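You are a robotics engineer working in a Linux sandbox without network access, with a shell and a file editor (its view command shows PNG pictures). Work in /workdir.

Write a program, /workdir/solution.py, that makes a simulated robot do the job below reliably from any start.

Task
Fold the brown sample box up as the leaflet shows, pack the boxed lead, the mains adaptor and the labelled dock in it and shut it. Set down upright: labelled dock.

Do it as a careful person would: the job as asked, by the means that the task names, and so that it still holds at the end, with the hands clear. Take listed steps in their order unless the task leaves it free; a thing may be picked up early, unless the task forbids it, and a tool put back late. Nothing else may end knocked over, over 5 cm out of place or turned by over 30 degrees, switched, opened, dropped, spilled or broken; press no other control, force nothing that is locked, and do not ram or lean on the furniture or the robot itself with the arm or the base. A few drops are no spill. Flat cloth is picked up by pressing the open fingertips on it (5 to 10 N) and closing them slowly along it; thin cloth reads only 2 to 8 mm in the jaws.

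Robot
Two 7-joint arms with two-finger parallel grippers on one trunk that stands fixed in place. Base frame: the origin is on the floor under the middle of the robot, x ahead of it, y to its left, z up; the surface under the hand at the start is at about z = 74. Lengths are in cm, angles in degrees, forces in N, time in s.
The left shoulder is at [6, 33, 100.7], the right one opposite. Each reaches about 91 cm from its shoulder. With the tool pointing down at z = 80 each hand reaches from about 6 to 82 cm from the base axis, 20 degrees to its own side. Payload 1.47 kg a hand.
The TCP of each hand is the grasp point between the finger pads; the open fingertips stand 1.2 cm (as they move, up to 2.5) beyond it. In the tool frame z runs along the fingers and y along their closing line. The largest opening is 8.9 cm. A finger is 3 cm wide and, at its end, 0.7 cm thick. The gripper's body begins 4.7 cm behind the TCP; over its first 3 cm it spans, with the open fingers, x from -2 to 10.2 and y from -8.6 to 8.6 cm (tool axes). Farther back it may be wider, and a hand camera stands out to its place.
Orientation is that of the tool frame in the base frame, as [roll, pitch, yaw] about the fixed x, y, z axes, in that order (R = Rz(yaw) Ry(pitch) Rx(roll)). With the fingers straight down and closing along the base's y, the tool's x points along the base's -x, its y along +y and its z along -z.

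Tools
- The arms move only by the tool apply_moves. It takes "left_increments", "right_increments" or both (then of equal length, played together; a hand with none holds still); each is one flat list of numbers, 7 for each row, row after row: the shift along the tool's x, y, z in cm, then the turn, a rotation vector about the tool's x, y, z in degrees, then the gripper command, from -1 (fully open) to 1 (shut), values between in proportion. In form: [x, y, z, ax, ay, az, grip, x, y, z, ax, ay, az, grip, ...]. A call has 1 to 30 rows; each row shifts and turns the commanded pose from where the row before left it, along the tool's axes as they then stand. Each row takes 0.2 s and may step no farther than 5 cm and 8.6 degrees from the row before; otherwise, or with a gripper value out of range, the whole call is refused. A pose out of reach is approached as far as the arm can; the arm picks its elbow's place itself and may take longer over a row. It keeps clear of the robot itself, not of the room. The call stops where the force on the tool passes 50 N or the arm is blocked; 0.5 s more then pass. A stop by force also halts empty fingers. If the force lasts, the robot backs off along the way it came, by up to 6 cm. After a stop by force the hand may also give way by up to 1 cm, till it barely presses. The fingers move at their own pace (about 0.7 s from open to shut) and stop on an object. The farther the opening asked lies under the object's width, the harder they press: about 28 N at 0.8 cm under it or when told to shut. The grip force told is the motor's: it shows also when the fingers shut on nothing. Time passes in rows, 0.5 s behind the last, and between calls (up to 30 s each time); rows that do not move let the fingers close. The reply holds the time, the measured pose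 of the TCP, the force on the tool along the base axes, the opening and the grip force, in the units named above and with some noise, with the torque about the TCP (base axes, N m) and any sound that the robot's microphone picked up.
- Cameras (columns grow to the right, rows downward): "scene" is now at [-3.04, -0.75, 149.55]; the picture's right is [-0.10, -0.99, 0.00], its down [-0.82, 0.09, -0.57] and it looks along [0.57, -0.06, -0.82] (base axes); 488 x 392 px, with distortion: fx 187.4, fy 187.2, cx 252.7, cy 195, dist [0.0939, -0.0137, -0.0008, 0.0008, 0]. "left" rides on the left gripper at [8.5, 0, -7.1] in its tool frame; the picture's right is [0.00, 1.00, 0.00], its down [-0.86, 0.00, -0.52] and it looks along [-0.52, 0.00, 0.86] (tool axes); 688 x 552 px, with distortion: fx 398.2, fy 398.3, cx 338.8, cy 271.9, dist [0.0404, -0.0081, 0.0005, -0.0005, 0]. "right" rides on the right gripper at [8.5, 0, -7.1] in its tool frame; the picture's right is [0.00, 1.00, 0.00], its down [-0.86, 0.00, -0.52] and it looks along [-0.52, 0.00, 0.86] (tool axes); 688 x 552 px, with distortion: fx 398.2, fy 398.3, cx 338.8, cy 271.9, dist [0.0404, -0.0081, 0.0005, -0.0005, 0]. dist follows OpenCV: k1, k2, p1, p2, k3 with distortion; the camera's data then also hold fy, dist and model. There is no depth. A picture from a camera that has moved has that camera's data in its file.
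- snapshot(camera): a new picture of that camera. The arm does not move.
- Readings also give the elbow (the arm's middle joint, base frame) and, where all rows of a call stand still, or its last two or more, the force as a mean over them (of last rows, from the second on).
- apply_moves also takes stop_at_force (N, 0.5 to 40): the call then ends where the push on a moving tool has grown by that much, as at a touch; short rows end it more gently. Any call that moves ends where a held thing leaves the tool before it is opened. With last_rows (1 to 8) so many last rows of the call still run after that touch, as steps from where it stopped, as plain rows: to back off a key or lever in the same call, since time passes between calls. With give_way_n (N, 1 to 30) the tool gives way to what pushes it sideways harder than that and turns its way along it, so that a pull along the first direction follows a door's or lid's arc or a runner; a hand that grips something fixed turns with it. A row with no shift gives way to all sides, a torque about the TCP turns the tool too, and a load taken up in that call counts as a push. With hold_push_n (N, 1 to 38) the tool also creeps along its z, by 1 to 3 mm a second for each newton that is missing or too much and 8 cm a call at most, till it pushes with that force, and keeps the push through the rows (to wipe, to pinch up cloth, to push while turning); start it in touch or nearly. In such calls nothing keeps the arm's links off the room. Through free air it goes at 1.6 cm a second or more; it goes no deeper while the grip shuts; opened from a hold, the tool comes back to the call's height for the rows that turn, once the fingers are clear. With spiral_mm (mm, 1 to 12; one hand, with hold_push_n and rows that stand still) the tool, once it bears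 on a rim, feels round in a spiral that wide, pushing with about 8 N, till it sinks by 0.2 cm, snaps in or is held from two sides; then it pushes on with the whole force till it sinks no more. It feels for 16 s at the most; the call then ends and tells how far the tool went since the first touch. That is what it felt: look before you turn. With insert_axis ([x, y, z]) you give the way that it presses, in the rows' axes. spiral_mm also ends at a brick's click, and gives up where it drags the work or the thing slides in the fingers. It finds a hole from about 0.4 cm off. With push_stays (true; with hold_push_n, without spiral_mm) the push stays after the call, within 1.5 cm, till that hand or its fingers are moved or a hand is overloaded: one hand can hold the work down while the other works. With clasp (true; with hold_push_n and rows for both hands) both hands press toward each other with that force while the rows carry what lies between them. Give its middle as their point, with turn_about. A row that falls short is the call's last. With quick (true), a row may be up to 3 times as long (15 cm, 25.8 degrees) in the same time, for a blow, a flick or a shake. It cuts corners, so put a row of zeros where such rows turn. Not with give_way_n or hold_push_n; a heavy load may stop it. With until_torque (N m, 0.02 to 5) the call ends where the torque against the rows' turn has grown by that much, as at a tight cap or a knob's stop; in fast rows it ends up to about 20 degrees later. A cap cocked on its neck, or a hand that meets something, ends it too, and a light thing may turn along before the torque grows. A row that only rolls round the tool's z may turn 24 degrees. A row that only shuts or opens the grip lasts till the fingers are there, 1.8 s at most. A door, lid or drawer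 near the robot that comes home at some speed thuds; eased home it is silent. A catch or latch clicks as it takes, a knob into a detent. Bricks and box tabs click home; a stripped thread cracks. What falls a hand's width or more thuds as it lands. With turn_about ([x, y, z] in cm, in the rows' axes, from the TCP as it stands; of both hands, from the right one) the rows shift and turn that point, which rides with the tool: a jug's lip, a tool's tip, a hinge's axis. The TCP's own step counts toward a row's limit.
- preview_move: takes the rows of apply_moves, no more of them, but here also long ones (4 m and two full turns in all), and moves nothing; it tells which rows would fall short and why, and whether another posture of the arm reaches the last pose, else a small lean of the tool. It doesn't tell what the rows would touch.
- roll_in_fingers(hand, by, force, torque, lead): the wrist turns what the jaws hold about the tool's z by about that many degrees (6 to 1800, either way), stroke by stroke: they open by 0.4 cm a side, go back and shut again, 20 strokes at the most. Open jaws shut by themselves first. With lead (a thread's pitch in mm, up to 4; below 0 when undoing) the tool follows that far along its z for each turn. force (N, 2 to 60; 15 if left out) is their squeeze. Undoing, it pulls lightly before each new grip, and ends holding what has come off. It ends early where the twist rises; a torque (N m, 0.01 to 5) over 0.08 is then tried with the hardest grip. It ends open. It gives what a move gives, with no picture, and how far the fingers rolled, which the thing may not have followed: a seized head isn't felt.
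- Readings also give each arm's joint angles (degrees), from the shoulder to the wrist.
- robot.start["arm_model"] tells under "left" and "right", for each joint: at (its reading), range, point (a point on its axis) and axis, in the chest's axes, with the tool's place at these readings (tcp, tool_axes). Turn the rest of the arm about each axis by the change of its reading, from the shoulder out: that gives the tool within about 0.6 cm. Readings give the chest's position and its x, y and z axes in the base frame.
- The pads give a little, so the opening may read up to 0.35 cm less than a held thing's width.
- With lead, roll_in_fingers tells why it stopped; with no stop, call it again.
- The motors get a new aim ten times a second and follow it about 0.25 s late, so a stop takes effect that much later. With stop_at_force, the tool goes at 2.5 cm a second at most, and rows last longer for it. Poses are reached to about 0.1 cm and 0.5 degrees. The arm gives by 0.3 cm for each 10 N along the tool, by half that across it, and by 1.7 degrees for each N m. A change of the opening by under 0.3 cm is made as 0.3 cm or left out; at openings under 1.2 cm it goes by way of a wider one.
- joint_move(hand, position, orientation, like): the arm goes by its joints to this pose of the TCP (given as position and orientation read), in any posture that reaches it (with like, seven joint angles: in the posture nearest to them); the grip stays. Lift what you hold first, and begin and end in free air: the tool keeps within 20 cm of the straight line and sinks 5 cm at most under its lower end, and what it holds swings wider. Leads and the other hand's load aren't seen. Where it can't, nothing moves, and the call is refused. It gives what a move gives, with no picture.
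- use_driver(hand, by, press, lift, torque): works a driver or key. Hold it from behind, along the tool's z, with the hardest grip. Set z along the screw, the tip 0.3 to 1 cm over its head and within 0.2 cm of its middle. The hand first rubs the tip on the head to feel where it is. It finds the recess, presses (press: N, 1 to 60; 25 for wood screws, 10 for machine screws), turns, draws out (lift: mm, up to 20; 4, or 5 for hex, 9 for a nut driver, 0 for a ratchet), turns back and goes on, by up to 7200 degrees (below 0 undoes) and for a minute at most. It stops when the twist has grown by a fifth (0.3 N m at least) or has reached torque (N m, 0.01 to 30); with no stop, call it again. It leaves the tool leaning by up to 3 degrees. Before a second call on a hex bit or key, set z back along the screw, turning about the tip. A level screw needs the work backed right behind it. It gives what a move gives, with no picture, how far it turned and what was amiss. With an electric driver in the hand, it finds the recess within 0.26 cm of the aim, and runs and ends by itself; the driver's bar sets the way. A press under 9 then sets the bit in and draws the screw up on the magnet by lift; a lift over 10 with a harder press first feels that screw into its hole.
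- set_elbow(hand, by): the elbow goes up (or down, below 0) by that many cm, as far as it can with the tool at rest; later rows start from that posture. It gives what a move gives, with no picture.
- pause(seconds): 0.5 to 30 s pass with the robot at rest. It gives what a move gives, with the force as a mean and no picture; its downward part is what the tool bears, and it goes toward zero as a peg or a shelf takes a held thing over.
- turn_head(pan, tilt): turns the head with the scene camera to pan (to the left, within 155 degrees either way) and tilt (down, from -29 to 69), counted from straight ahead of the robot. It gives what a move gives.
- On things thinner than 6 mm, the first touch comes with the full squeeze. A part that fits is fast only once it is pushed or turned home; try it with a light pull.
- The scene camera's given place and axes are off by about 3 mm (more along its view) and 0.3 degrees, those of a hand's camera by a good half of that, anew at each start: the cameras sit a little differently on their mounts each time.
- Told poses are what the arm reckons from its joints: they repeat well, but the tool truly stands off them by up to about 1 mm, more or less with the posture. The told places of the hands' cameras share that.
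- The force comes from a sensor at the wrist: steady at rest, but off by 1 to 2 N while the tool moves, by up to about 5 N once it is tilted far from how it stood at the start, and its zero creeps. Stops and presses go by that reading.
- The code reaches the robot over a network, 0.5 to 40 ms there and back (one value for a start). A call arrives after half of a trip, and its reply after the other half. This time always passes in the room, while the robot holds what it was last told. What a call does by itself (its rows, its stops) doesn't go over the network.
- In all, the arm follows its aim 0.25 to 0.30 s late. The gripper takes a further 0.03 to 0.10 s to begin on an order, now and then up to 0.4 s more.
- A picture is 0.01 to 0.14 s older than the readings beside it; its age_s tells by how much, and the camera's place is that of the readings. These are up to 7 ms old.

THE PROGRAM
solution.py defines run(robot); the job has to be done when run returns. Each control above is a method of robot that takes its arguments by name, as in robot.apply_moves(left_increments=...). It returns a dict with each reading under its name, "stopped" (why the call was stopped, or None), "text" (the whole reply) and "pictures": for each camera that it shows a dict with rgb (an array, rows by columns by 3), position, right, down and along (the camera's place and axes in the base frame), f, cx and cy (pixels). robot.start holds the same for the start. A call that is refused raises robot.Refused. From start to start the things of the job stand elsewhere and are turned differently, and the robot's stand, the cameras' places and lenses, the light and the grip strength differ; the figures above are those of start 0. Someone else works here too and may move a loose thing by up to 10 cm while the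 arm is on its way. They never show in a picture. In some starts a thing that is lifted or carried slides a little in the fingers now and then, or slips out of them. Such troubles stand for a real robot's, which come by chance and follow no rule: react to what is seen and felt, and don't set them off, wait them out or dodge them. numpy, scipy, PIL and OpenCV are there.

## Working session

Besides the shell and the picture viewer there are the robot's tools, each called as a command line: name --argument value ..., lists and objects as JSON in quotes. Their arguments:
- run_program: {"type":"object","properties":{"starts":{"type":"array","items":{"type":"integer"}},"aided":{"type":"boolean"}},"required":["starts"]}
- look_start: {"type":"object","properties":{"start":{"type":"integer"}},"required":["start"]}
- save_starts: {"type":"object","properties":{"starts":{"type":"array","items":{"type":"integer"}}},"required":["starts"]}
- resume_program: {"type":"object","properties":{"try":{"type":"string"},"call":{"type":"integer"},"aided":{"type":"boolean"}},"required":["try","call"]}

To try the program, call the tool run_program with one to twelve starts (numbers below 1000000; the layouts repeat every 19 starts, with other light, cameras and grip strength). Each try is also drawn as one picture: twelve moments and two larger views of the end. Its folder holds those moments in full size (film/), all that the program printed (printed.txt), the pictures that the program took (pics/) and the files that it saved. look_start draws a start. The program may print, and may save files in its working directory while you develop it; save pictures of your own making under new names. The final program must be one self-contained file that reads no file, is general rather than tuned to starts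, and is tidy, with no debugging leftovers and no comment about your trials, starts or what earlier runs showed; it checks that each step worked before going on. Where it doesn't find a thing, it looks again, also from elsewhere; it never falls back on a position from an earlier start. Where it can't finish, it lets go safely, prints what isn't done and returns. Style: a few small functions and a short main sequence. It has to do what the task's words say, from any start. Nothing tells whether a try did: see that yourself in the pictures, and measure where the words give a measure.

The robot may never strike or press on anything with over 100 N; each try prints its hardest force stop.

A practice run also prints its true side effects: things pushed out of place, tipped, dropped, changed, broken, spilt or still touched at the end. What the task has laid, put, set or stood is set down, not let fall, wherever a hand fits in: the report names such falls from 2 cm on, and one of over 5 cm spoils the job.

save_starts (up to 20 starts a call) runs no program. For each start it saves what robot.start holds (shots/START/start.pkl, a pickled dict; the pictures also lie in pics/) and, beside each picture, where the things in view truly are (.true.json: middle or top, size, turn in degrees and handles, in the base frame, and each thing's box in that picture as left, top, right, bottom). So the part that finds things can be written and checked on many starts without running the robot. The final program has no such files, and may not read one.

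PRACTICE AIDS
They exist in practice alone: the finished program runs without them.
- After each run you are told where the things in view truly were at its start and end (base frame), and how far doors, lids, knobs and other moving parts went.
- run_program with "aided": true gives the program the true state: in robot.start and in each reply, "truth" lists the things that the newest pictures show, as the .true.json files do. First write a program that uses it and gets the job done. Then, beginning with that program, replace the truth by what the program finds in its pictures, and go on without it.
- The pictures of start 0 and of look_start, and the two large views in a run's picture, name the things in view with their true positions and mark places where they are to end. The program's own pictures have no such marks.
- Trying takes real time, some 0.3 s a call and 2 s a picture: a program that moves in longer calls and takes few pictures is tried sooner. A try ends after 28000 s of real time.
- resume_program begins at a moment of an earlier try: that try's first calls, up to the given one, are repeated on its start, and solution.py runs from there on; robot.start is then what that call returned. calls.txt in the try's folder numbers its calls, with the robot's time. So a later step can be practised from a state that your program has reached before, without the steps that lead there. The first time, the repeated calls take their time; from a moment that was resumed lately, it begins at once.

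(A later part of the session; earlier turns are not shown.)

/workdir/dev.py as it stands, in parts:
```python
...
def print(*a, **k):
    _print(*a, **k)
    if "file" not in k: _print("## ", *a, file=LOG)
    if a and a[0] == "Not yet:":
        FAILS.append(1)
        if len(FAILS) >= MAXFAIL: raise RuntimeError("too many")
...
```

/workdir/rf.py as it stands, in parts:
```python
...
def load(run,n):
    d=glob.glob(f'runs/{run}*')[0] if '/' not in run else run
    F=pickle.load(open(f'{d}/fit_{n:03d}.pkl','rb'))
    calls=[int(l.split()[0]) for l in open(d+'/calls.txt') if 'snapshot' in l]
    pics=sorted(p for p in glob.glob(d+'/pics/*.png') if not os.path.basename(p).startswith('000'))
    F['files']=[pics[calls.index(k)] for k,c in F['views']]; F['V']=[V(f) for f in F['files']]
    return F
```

```bash
cd /workdir && cat src/f_pack.py
```

```text
# ---------------------------------------------------------------- packing

def hover(job, pose):
    """Bring the right hand to a pose with its elbow kept in, away from whatever stands beside the table."""
    tuck, camera = np.clip(1.5 * (pose[0][0] - 46), -25, 25), np.degrees(np.arctan2(pose[1][1, 0], pose[1][0, 0]))
    job.swing("right", within_reach("right", pose), (tuck, 0, -tuck, 120, 0, 55, -camera))


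def sight(job, item):
    """Look for an item with the right hand's camera; if it shows, note where and how it lies."""
    view = job.view("right")
    found, match = fit_item(view, job.state, {**item, "fallen": False})
    if item["colour"] == "black" and not (match and shows_label(view, found)):
        found, match = fit_item(view, job.state, {**item, "fallen": True})
    item.update({key: found[key] for key in ("x", "y", "yaw", "fallen") if match > 0.55})
    return match > 0.55


def width(item):
    return item["length" if item["fallen"] else "width"]


def grasp_pose(item, height):
    """Over the item; one that has fallen is taken by its ends, higher up and with the camera on the side of its top."""
    camera = np.r_[cs(item["yaw"] if item["fallen"] else (item["yaw"] + 65) % 180 - 65), 0]
    place = np.array([item["x"], item["y"], TABLE + height + reach(width(item))]) + 0.8 * item["fallen"] * (camera + Z)
    return place, down(camera), width(item) + 2.1


def locate(job, item):
    """Search the tray, the box and the table between them, and end over the item with the jaws square to it."""
    box = job.point((0, 0, 0))[:2]
    for x, y in (job.tray, box - (0, 4), (job.tray + box) / 2, job.tray + (10, 6), job.tray + (-6, 6)):
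        job.park("right")
        job.grip("right", OPEN)
        hover(job, (np.array([x, y, TABLE + 28]), rot(Y, -20) @ down(X), OPEN))
        if sight(job, item):
            for _ in range(3):
                place = np.array([item["x"], item["y"]])
                hover(job, grasp_pose(item, 17))
                if not sight(job, item):
                    break
                if np.linalg.norm(place - (item["x"], item["y"])) < 1.5:
                    return
    raise Trouble("it is not to be seen")


def pick(job, item):
    job.move("right", grasp_pose(item, 8))
    if job.move("right", grasp_pose(item, 0.65), step=0.5, stop_at_force=5) and job.aim["right"][0][2] > grasp_pose(item, 1.2)[0][2]:
        raise Trouble("the fingers came down on something")
    job.grip("right", width(item) - item["squeeze"])
    if not job.holds("right"):
        job.grip("right", 1.5)
    if not job.holds("right"):
        raise Trouble("the fingers missed it")


def set_down(job, goal):
    """Lower what the right hand holds till it stands, and let go. False where it came to rest on something."""
    early = job.move("right", moved(goal, 1.2 * Z), step=0.5, stop_at_force=4, carrying=True)
    if not early:
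        job.move("right", moved(goal, -0.6 * Z), step=0.12, stop_at_force=3, carrying=True)
    job.grip("right", job.reading["right_opening"] + 1.4)
    return not early


def carry(job, goal):
    """Take what the right hand holds over the card to its place; after trouble, take it back."""
    start = job.aim["right"]
    corners = np.vstack([solid.reshape(-1, 3) for solid in box_solids(job.state)])
    lift = (corners[corners[:, 1] < job.state["y"] + 12, 2].max() - TABLE + 1.5) * Z
    try:
        job.move("right", moved(start, lift), moved(goal, lift), step=2, turn=6, settle=1, carrying=True)
        job.confirm()
    except Trouble:
        if job.holds("right"):
            job.move("right", moved(start, lift), step=2, turn=6, carrying=True)
            set_down(job, start)
        raise
    return set_down(job, goal)


def tip_up(job):
    """Turn what the right hand holds till its top is nearly up, and let it settle on its foot."""
    lying = job.aim["right"]
    tipped = moved(lying, Z, rot(lying[1][:, 1], 70), lying[0])
    job.move("right", moved(lying, 4 * Z), moved(tipped, 3 * Z), step=1.5, turn=5, carrying=True)
    set_down(job, tipped)
    job.move("right", backed(job.aim["right"], 8), step=1.5)


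def stand_up(job, item):
    """Lay the fallen dock in the tray with its top to the right, make room for the arm and tip the dock up."""
    pick(job, item)
    job.rise("right", TABLE + 22)
    item.update(x=job.tray[0], y=job.tray[1], yaw=-90)
    hover(job, grasp_pose(item, 20))
    set_down(job, opened(grasp_pose(item, 0.6), job.aim["right"][2]))
    job.carry_to("aside")
    locate(job, item)
    if item["fallen"] and abs(item["yaw"] + 90) < 25:
        pick(job, item)
        tip_up(job)


def pack_item(job, item):
    def action(_):
        job.carry_to("pack", flat=True)
        locate(job, item)
        if item["fallen"]:
            stand_up(job, item)
            return False
        pick(job, item)
        u, beyond = item["place"]
        goal = job.pose((u, job.far * beyond, 0.6), down(job.end("left") * X), job.aim["right"][2])
        level = carry(job, goal)
        job.rise("right", goal[0][2] + 17)
        return level and sight(job, item) and not item["fallen"] and np.linalg.norm(goal[0][:2] - (item["x"], item["y"])) < 3
    job.insist(action, 9)


def pack(job):
    job.shapes = []
    job.survey()
    for item in ITEMS.values():
        pack_item(job, {**item, "x": job.tray[0], "y": job.tray[1], "yaw": 0.0, "fallen": False})


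# ---------------------------------------------------------------- shutting

def lift_lid(job):
    """Hold a sunken lid up by its near wing with the front hand."""
    hand, s = job.hand(1), -job.far
    job.look(hand, -15)
    flat = job.pose((-21, *((10.7 * s, HALF) + 2.8 * cs(job.state["wing", s]) * (s, 1))), down(X))
    job.straddle(hand, opened(job.tipped(flat, -job.state["back"]), 4))
    job.grip(hand, 0)
    job.move(hand, *[job.tipped(flat, -angle) for angle in np.linspace(job.state["back"], 22, 5)], step=1.5)


def get_under_lid(job):
    """Bring a finger of the back hand under the lid."""
    front, back, sunken = job.hand(1), job.hand(-1), job.state["back"] < 18
    if sunken:
        lift_lid(job)
    job.travel(back, job.finger(-35, 9, -47, forward=0.6))
    job.move(back, job.finger(-34, 2.7, -47, forward=0.6), job.finger(-29, 2.7, -47, forward=0.6), step=1.5)
    if sunken:
        job.park(front)


def ahead(job, u, z):
    """The open front hand, leaning out, with the inner corners of its fingertips at this place."""
    return job.pose((u, 0, z), rot(Y, 30) @ down(X), 7, (-1.6, 0, 0))


def on_flap(job, lid, flap, along):
    return ahead(job, *((-8.65, 6.45) + 16.31 * cs(90 - lid) + along * cs(90 - lid - flap) + HALF * cs(180 - lid - flap)))


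def behind(job, wall, lid, along, lean=55):
    """The back hand's fingertip on the outside of the lid, this far from its crease."""
    point = (-8.65, HALF) + 6.3 * cs(180 - wall) + along * cs(180 - wall - lid) + HALF * cs(270 - wall - lid)
    return job.finger(*point, -lean, forward=0.6 if wall + lid < 180 - lean else -0.6)


def close_lid(job):
    """The back hand turns the lid over; the front hand keeps the box from sliding and tucks the flap in."""
    front, back = job.hand(1), job.hand(-1)
    limp = job.state["lid"] > 10            # a lid that has been bent before does not take the back wall along
    places = (4, 4, 4, 12.4) if limp else (6, 10, 10, 12.4)

    def on_lid(lid):
        """While no hand holds the box back, the finger keeps its place on the lid, or it would drag the box along."""
        return behind(job, 91, lid, np.interp(lid, (30, 58, 83, 92), places), np.interp(lid, (76, 92), (55, 41)))

    def push(poses, step):
        if job.move(back, *poses, step=step, settle=1, stop_at_force=14):
            raise Trouble("the lid catches on something")

    job.travel(front, ahead(job, 13, 5.3))
    job.move(front, ahead(job, 8.9, 5.3), step=1)
    if limp:
        job.move(back, *[behind(job, wall, 45, 1) for wall in np.linspace(35, 90, 8)], step=1.2, settle=1)
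    else:
        job.move(back, *[behind(job, wall, 0, 14, 47) for wall in np.linspace(15, 55, 6)],
                 *[behind(job, wall, 0, along) for wall, along in np.linspace((55, 14), (90, 6), 7)], step=1.2, settle=1)
    push(map(on_lid, range(58 if limp else 3, 59, 5)), 0.4)
    job.move(front, ahead(job, 12.5, 5.5), ahead(job, 12.5, 15.5), on_flap(job, 60, 35, 4.3), step=2, settle=1)
    tuck = ((60, 58, 4.3), (61, 70, 4.1), (62, 82, 3.9), (63, 94, 3.7), (64, 108, 3.5), (66, 119, 3.4), (71, 118, 3.2), (75, 112, 2.6))
    frames = [{front: on_flap(job, *stage), back: on_lid(stage[0] - 1)} for stage in tuck]
    job.play([*frames, {**frames[-1], back: on_lid(81)}], step=0.25, settle=2)
    job.move(front, ahead(job, 12, 9), ahead(job, 12, 5.3), ahead(job, 9, 5.3), step=1.5)
    push(map(on_lid, (86, 90, 92)), 0.3)
    job.move(back, job.aim[back], settle=15, hold_push_n=12, insert_axis=(-job.aim[back][1][2]).tolist())
    job.rise(back)


def is_shut(job):
    job.park(job.hand(-1))
    job.look(job.hand(1), 5)
    return job.state["lid"] > 84


def shut(job):
    def action(_):
        if job.state["back"] < 45:
            job.carry_to("pack")
        if not is_shut(job):
            get_under_lid(job)
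            try:
                close_lid(job)
            finally:
                job.move(job.hand(1), moved(job.aim[job.hand(1)], 6 * job.axis(X)))    # out from under the flap
            if not is_shut(job):
                return False
        seat_wall_top(job)
        return is_shut(job)
    job.postures = [{"base": 0, "back": back, "lid": lid, "flap": 87 if lid > 80 else 60} for back, lid in
                    ((90, 91), (90, 75), (88, 58), (75, 45), (60, 30), (45, 20), (33, 0), (25, 0), (18, 0), (12, 0), (5, 0))]
    job.insist(action, 4)
    job.park("left", "right")


STEPS = {"finding the blank": find_box, "folding the sides": fold_sides, "folding the ears": fold_ears,
         "folding the front wall": fold_front, "folding the back wall": fold_back,
         "bending the flap and the wings": bend_lid, "packing": pack, "shutting the lid": shut}


def run(robot):
    job, left_to_do = Job(robot), list(STEPS)
    try:
        for name, step in STEPS.items():
            step(job)
            left_to_do.remove(name)
        print("The box is folded, packed and shut.")
    except Trouble as trouble:
        print(f"Not done: {', '.join(left_to_do)} ({trouble}).")
        with contextlib.suppress(Trouble):
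            job.park("left", "right")
```

```bash
cd /workdir; echo ------; cat extra_shirt.py.txt
```

```text
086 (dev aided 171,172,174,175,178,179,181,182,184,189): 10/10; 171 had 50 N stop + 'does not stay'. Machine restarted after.
------

def shirt_test(job):
    n = int(os.getcwd().split("start")[-1])
    job.survey()
    job.press("right", job.finger(12, 0.6, 6), 12)
    job.press("left", job.pose((-24, -12.5, 0.6), down(-X)), 12)
    job.drag(PARK, job.axis(X) * 12, 0, hold_push_n=20, push_stays=True)
    view = job.view("scene")
    job.state = search_box(view, job.state, [], range(-10, 11, 5)); job.fits(view)
    job.press("right", job.pose((-18.3, 2, 0.6), rot(Y, 42) @ down(Y)), 29)
    def safe(f):
        try: f()
        except Trouble as t:
            log("## kicked", t)
            job.move("right", job.aim["right"], settle=7, hold_push_n=20, push_stays=True, insert_axis=(-job.aim["right"][1][2]).tolist())
    job.look("left", -30, -X)
    panel = Panel(job, "left", (-31.26, -7.3), -X, 5.44)
    move = job.move
    job.move = lambda hand, *poses, **k: None if k.get("step") == 1 and k.get("settle") == 1 else move(hand, *poses, **k)
    panel.prise()
    del job.move
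    checkpoint(job, "prised")
    outward, start, top = job.axis(-X), job.aim["left"], {6: 104, 25: 120, 44: 148}[n]
    at = lambda a: moved(start, 5.44 * (cs(a) - cs(48)) @ np.array([outward, Z]) - np.clip((a - 60) / 30, 0, 1) * 0.9 * Z)
    safe(lambda: job.move("left", *map(at, range(52, 73, 4)), step=0.5, settle=1))
    safe(lambda: job.move("left", *map(at, range(76, top + 1, 4)), step=0.5, settle=5))
    job.view("left")
    checkpoint(job, "over")
    safe(lambda: job.move("left", *map(at, range(top, 69, -6)), panel.at(7, 3), step=0.8))
    job.above("left", -30, -X)
    checkpoint(job, "folded")
    hold = lambda u, z, w: job.pose((u, 2, z), down(-X), w)
    job.travel("left", hold(-29.3, 9, 8.5))
    job.move("left", hold(-29.3, 1.2, 8.5), step=0.5, stop_at_force=6)
    safe(lambda: job.move("left", *[hold(-29.3, 1.3, w) for w in (7, 5.5, 4, 2.5, 1, 0, 0, 0)]))
    job.view("left")
    safe(lambda: job.move("left", hold(-32, 4.8, 0), step=0.6, settle=1))
    for u in (-35, -38, -41, -44):
        safe(lambda: job.move("left", hold(u, 4.8, 0), step=0.6, settle=1))
        if np.linalg.norm(job.force("left")) > 14: break
    job.view("left")
    job.grip("left", 5)
    job.above("left", -33, -X)

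def plan():
    n = int(os.getcwd().split("start")[-1])
    return [shirt_test] if n % 19 in (6, 9) else list(STEPS.values())
```

```bash
cd /workdir && cat > chk_items.py <<'E'
import glob, json, sys
from PIL import Image, ImageDraw
dirs = sorted(glob.glob('runs/087_start*')+glob.glob('runs/088_start*'))
ims=[]
for d in dirs:
    best=None
    for f in sorted(glob.glob(d+'/pics/*_right.json')):
        j=json.load(open(f))
        p=j.get('position')
        if p and -8<p[1]<30 and 95<p[2]<103: best=f
    if best:
        im=Image.open(best[:-4]+'png').resize((344,276)); ImageDraw.Draw(im).text((4,4),d[-3:]+' '+best[-14:],fill=(255,255,0)); ims.append(im)
W=5
out=Image.new('RGB',(344*W,276*((len(ims)+W-1)//W)))
for i,im in enumerate(ims): out.paste(im,(344*(i%W),276*(i//W)))
out.save('v.png'); print(len(ims))
E
python3 chk_items.py
```

```text
17
```

View /workdir/v.png

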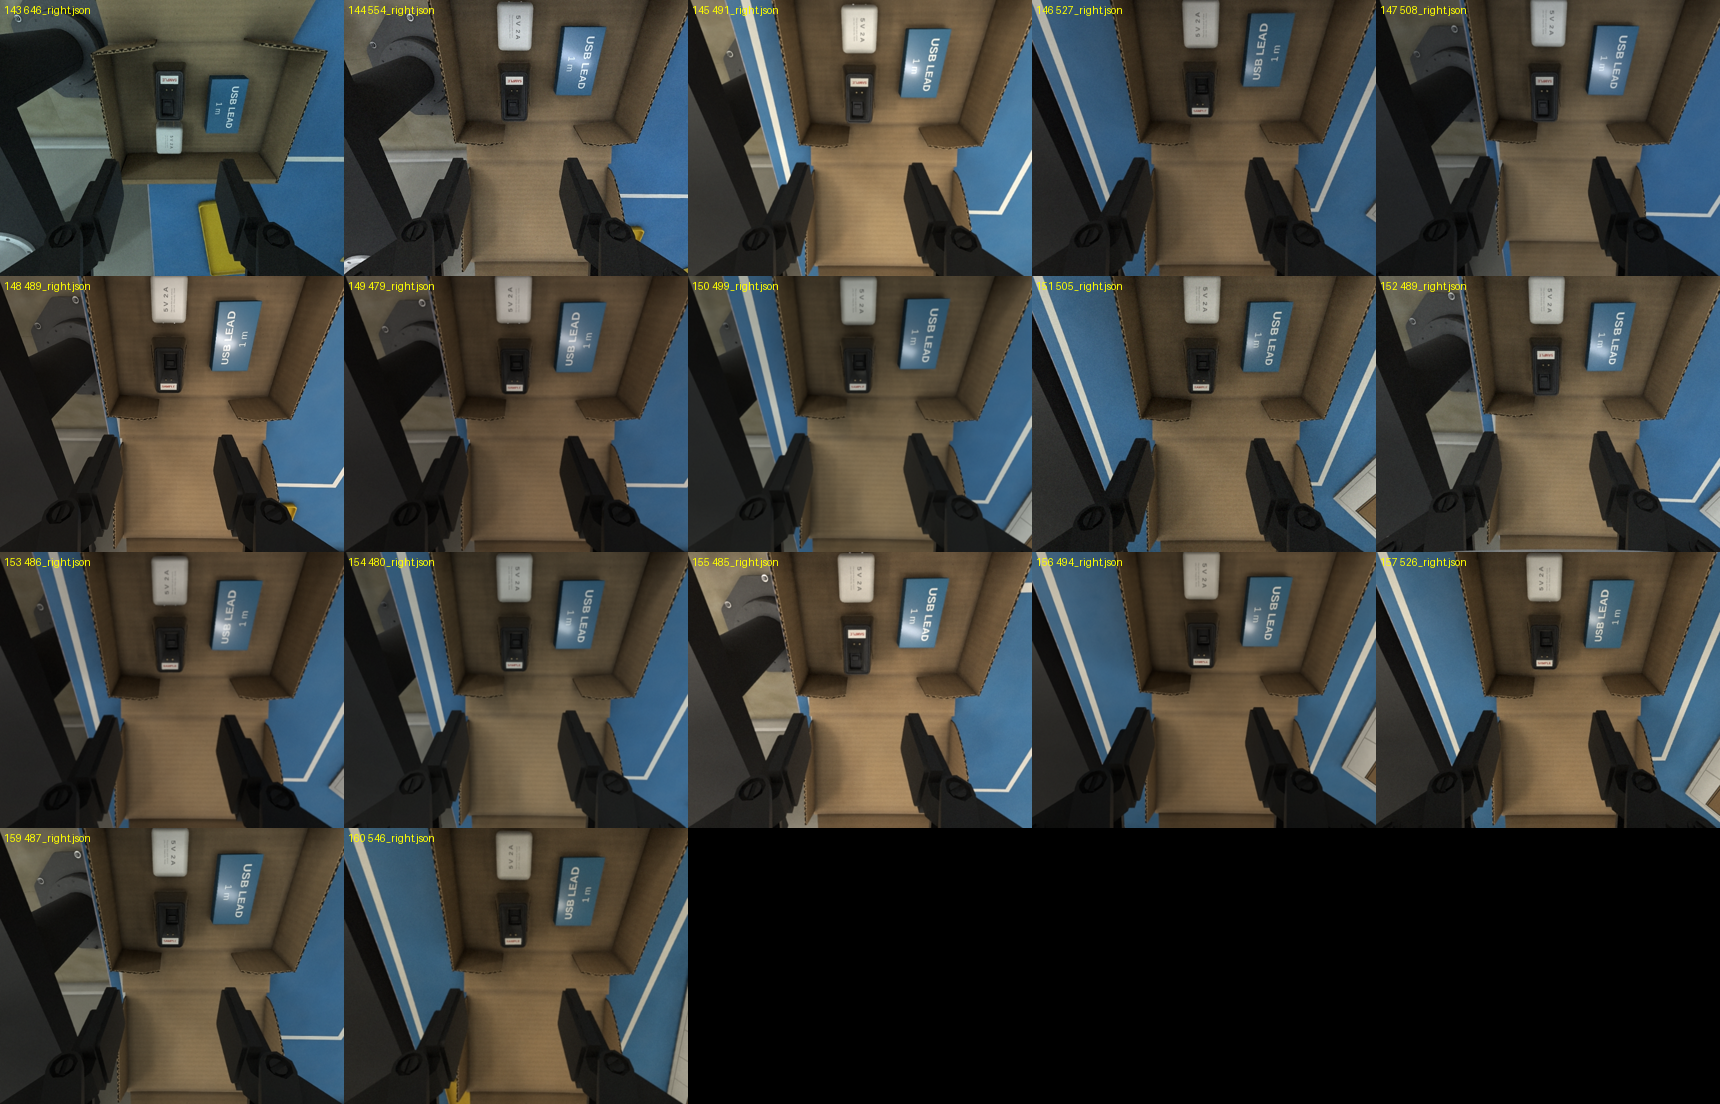

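```bash
cd /workdir && cat > chk_end.py <<'E'
import glob
from PIL import Image, ImageDraw
dirs = sorted(glob.glob('runs/087_start*')+glob.glob('runs/088_start*'))
ims=[]
for d in dirs:
    f=sorted(glob.glob(d+'/film/*.png'))[-1]
    im=Image.open(f).convert('RGB'); w,h=im.size
    im=im.crop((int(w*.12),int(h*.08),int(w*.95),int(h*.75))).resize((400,260)); ImageDraw.Draw(im).text((4,4),d[-3:],fill=(255,255,0)); ims.append(im)
W=4
out=Image.new('RGB',(400*W,260*((len(ims)+W-1)//W)))
for i,im in enumerate(ims): out.paste(im,(400*(i%W),260*(i//W)))
out.save('v.png')
E
python3 chk_end.py; for s in 143 147 150; do echo == $s; cat runs/087_start$s/printed.txt; done; grep -h -v -E "^[0-9]+ [0-9.]+ s (apply_moves|snapshot|joint_move|set_elbow|turn_head|pause|preview_move)$" runs/08[78]_start*/calls.txt | head -20; grep -n "does not stay\|not where it was" -B12 -A6 solution.py | head -90
```

```text
== 143
Not yet: it does not stay as it should
Not yet: it does not stay as it should
Not yet: the fingers came down on something
The box is folded, packed and shut.
== 147
Not yet: the box is not where it was
The box is folded, packed and shut.
== 150
Not yet: it does not stay as it should
The box is folded, packed and shut.
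580-        self.travel(hand, within_reach(hand, self.pose((u, 0, 24), down(camera))))
581-        return self.view(hand)
582-
583-    def fits(self, *views, free=()):
584-        """Fit the box to the views, trying the shapes that it may have now; a bad fit changes nothing."""
585-        state = dict(self.state)
586-        good = fit_box(views, state, [self.postures, self.shapes], free)
587-        self.state.update(state if good else {})
588-        return good
589-
590-    def check(self, *views, free=()):
591-        if not self.fits(*views, free=free):
592:            raise Trouble("the box is not where it was")
593-
594-    def confirm(self):
595-        """Make sure from the head's camera that nothing has moved the box."""
596-        state = dict(self.state)
597-        if not fit_box([self.view("scene")], state, []) or np.linalg.norm(placed(state)[0] - placed(self.state)[0]) > 1.3:
598:            raise Trouble("the box is not where it was")
599-
600-    def look(self, hand, u, camera=None):
601-        """Measure the box from a hand above it and from the head."""
602-        self.check(self.above(hand, u, camera), self.view("scene"))
603-
604-    def survey(self):
--
611-            marks = table_marks(view)
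612-            if marks and self.fits(view):
613-                self.edge, self.tray, self.tray_end = marks
614-                return
615-        raise Trouble("the box or the tray is not to be seen")
616-
617-    def insist(self, action, tries=3):
618-        """Repeat an action till it tells that its result shows; after trouble, find the box anew."""
619-        for attempt in range(tries):
620-            try:
621-                if action(attempt):
622-                    return
623:                trouble = Trouble("it does not stay as it should")
624-            except Trouble as error:
625-                trouble = error
626-                self.survey()
627-                self.play([{hand: opened(self.aim[hand], OPEN) for hand in PARK}], settle=3)
628-            print("Not yet:", trouble)
629-        raise trouble
```

View /workdir/v.png

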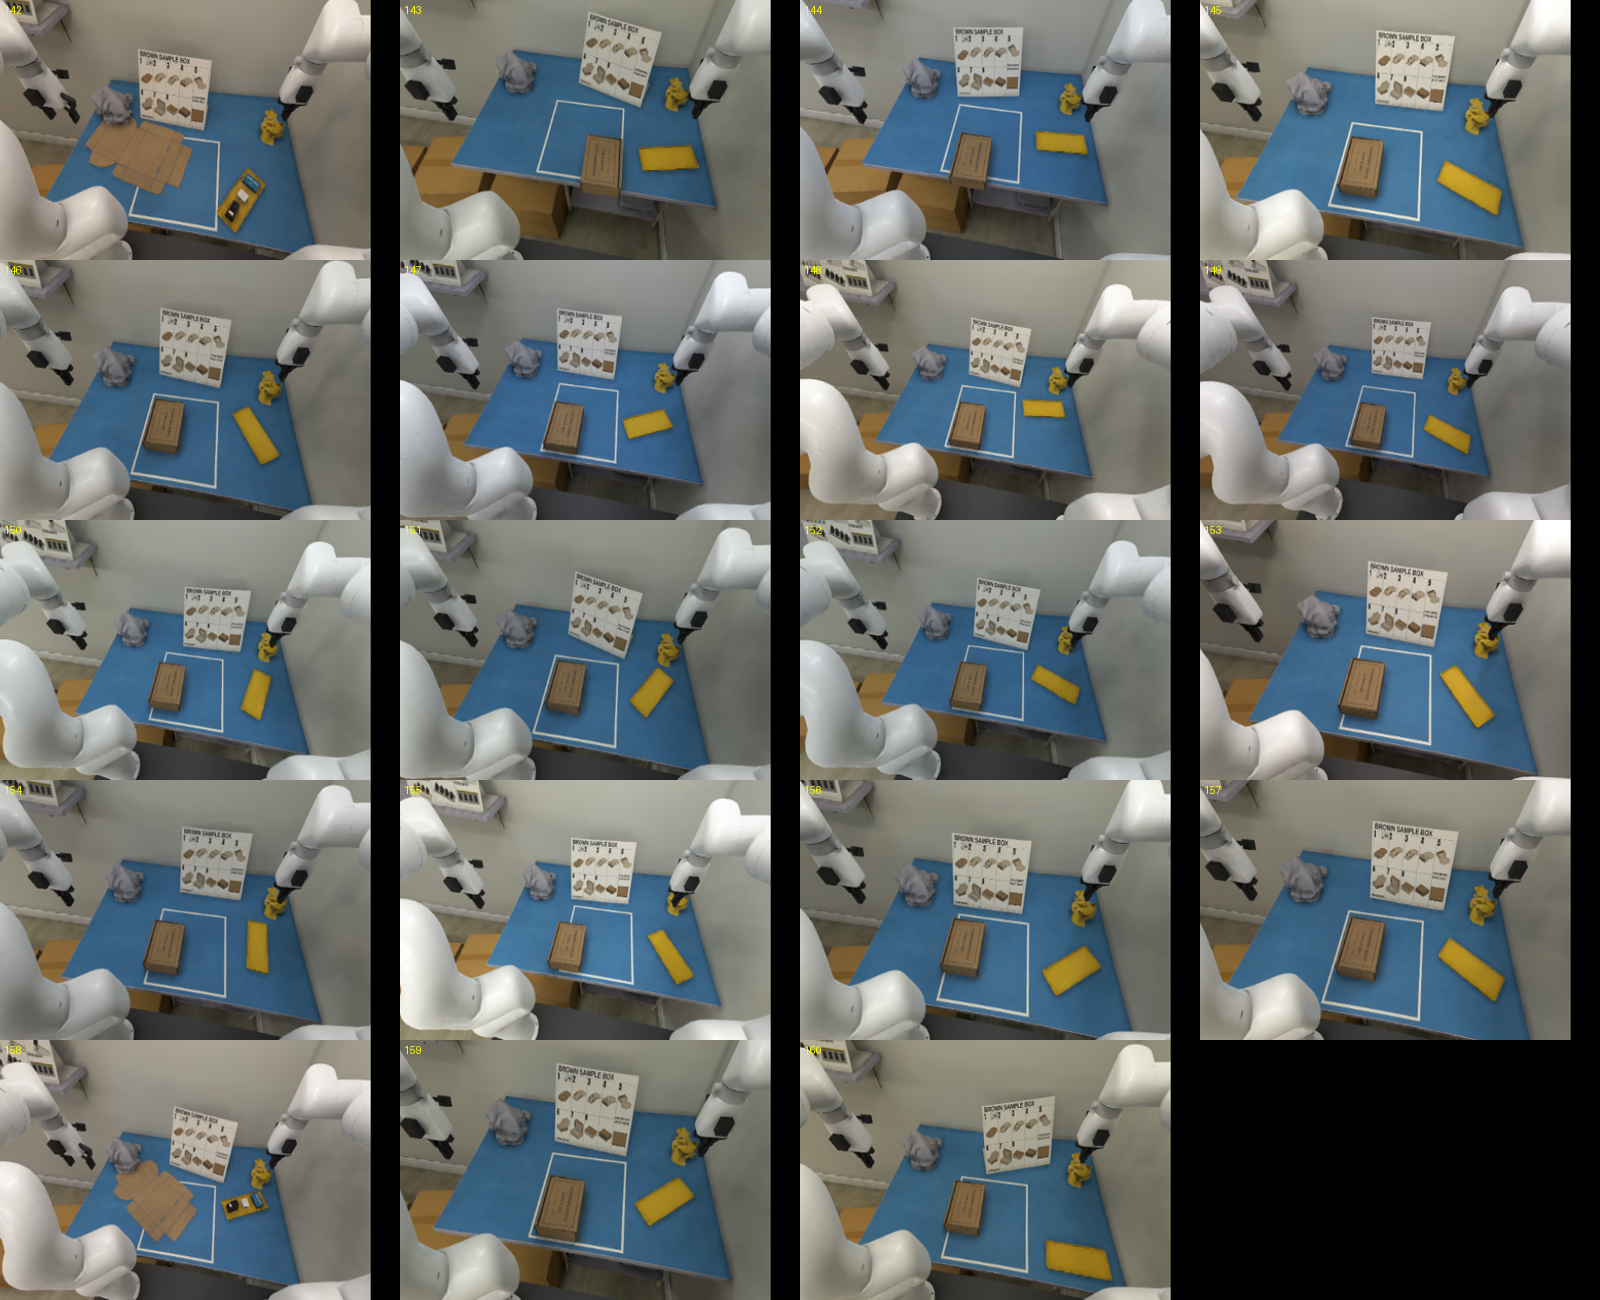

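```bash
cd /workdir && for s in 143 147 150; do echo == $s; grep -n "turn_head" runs/087_start$s/calls.txt | tr '\n' ';'; echo; ls runs/087_start$s/pics | grep png | sed 's/.png//; s/_scene/s/; s/_left/l/; s/_right/r/' | tr '\n' ' '; echo; done; echo == 148;  ls runs/087_start148/pics | grep png | sed 's/.png//; s/_scene/s/; s/_left/l/; s/_right/r/' | tr '\n' ' '
cat > chk_seq.py <<'E'
import glob, sys
from PIL import Image, ImageDraw
d, cam, a, b = sys.argv[1], sys.argv[2], int(sys.argv[3]), int(sys.argv[4])
ims=[]
for f in sorted(glob.glob(f'{d}/pics/*_{cam}.png')):
    n=int(f.split('/')[-1][:3])
    if a<=n<=b:
        im=Image.open(f).convert('RGB').resize((258,207)); ImageDraw.Draw(im).text((4,4),str(n),fill=(255,255,0)); ims.append(im)
W=6
out=Image.new('RGB',(258*W,207*((len(ims)+W-1)//W)))
for i,im in enumerate(ims): out.paste(im,(258*(i%W),207*(i//W)))
out.save('v.png')
E
python3 chk_seq.py runs/087_start143 right 470 660
```

```text
== 143
3:3 8.1 s turn_head;20:20 44.1 s turn_head;36:36 76.4 s turn_head;97:97 206.7 s turn_head;113:113 238.0 s turn_head;195:195 432.0 s turn_head;246:246 554.3 s turn_head;318:318 743.0 s turn_head;333:333 777.6 s turn_head;411:411 943.4 s turn_head;446:446 1020.4 s turn_head;459:459 1047.8 s turn_head;565:565 1245.0 s turn_head;
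000l 000r 000s 005s 006s 016s 028s 038s 049s 050s 052l 055l 057l 061r 064r 066r 074l 075s 102l 103s 113s 123s 131s 141s 147l 148s 173l 174s 180l 181s 191l 192s 198l 199s 210l 211s 221s 230s 235l 236s 246l 247s 253l 254s 264l 265s 274s 283s 288r 289s 312r 313s 328r 329s 341l 342s 358s 360l 361s 373s 378l 379s 402l 403s 410l 411s 435l 436s 441l 442s 453s 458l 459s 481l 482s 488s 490l 491s 501s 504r 506r 511s 516r 521r 523r 528s 533r 538r 540r 545s 550r 555r 559r 561r 566r 570r 572r 577r 579r 585s 590r 595r 599r 601r 608s 612r 616r 618r 623r 627r 629r 634r 636r 641s 646r 648r 649s 670r 671s 678r 679s 
== 147
3:3 7.7 s turn_head;20:20 44.8 s turn_head;36:36 78.0 s turn_head;254:254 600.1 s turn_head;268:268 627.7 s turn_head;343:343 791.7 s turn_head;379:379 868.9 s turn_head;392:392 893.5 s turn_head;450:450 1026.6 s turn_head;
000l 000r 000s 005s 006s 016s 028s 038s 049s 050s 052l 055l 057l 061r 064r 066r 075l 076s 104l 105s 113l 114s 140l 141s 147l 148s 159l 160s 167l 168s 178l 179s 185l 186s 197l 198s 204l 205s 216l 217s 224l 225s 249l 250s 266l 267s 276l 277s 293s 295l 296s 307s 312r 313s 334r 335s 342r 343s 367r 368s 372l 373s 384s 389r 390s 414r 415s 421s 423l 424s 434s 437r 439r 445s 451r 456r 458r 464s 470r 475r 477r 482s 492s 496r 498r 503s 508r 512l 513s 515l 516s 546l 547s 553l 554s 
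== 150
3:3 8.0 s turn_head;20:20 44.8 s turn_head;267:267 650.9 s turn_head;281:281 679.6 s turn_head;356:356 843.0 s turn_head;391:391 919.2 s turn_head;404:404 946.2 s turn_head;
000l 000r 000s 005s 006s 016s 028s 029s 031l 034l 036l 040r 043r 045r 054l 055s 084l 085s 093l 094s 120l 121s 128l 129s 140l 141s 148l 149s 160l 161s 168l 169s 180l 181s 187l 188s 199l 200s 207l 208s 232l 233s 240l 241s 264l 265s 280l 281s 290l 291s 307s 309l 310s 321s 326r 327s 349r 350s 357r 358s 381r 382s 386l 387s 398s 403r 404s 427r 428s 434s 436l 437s 447s 450r 452r 458s 463r 468r 470r 476s 481r 486r 488r 494s 499r 503l 504s 526l 527s 533l 534s 
== 148
000l 000r 000s 005s 006s 016s 027s 028s 030l 033l 035l 039r 042r 044r 056s 067s 074l 075s 103l 104s 112l 113s 139l 140s 146l 147s 158l 159s 166l 167s 177l 178s 184l 185s 196l 197s 203l 204s 215l 216s 223l 224s 248l 249s 267l 268s 277l 278s 294s 296l 297s 308s 313r 314s 336r 337s 344r 345s 368r 369s 373l 374s 385s 390r 391s 414r 415s 421s 423l 424s 434s 437r 439r 445s 451r 456r 458r 464s 470r 475r 477r 483s 489r 493l 494s 516l 517s 523l 524s 
```

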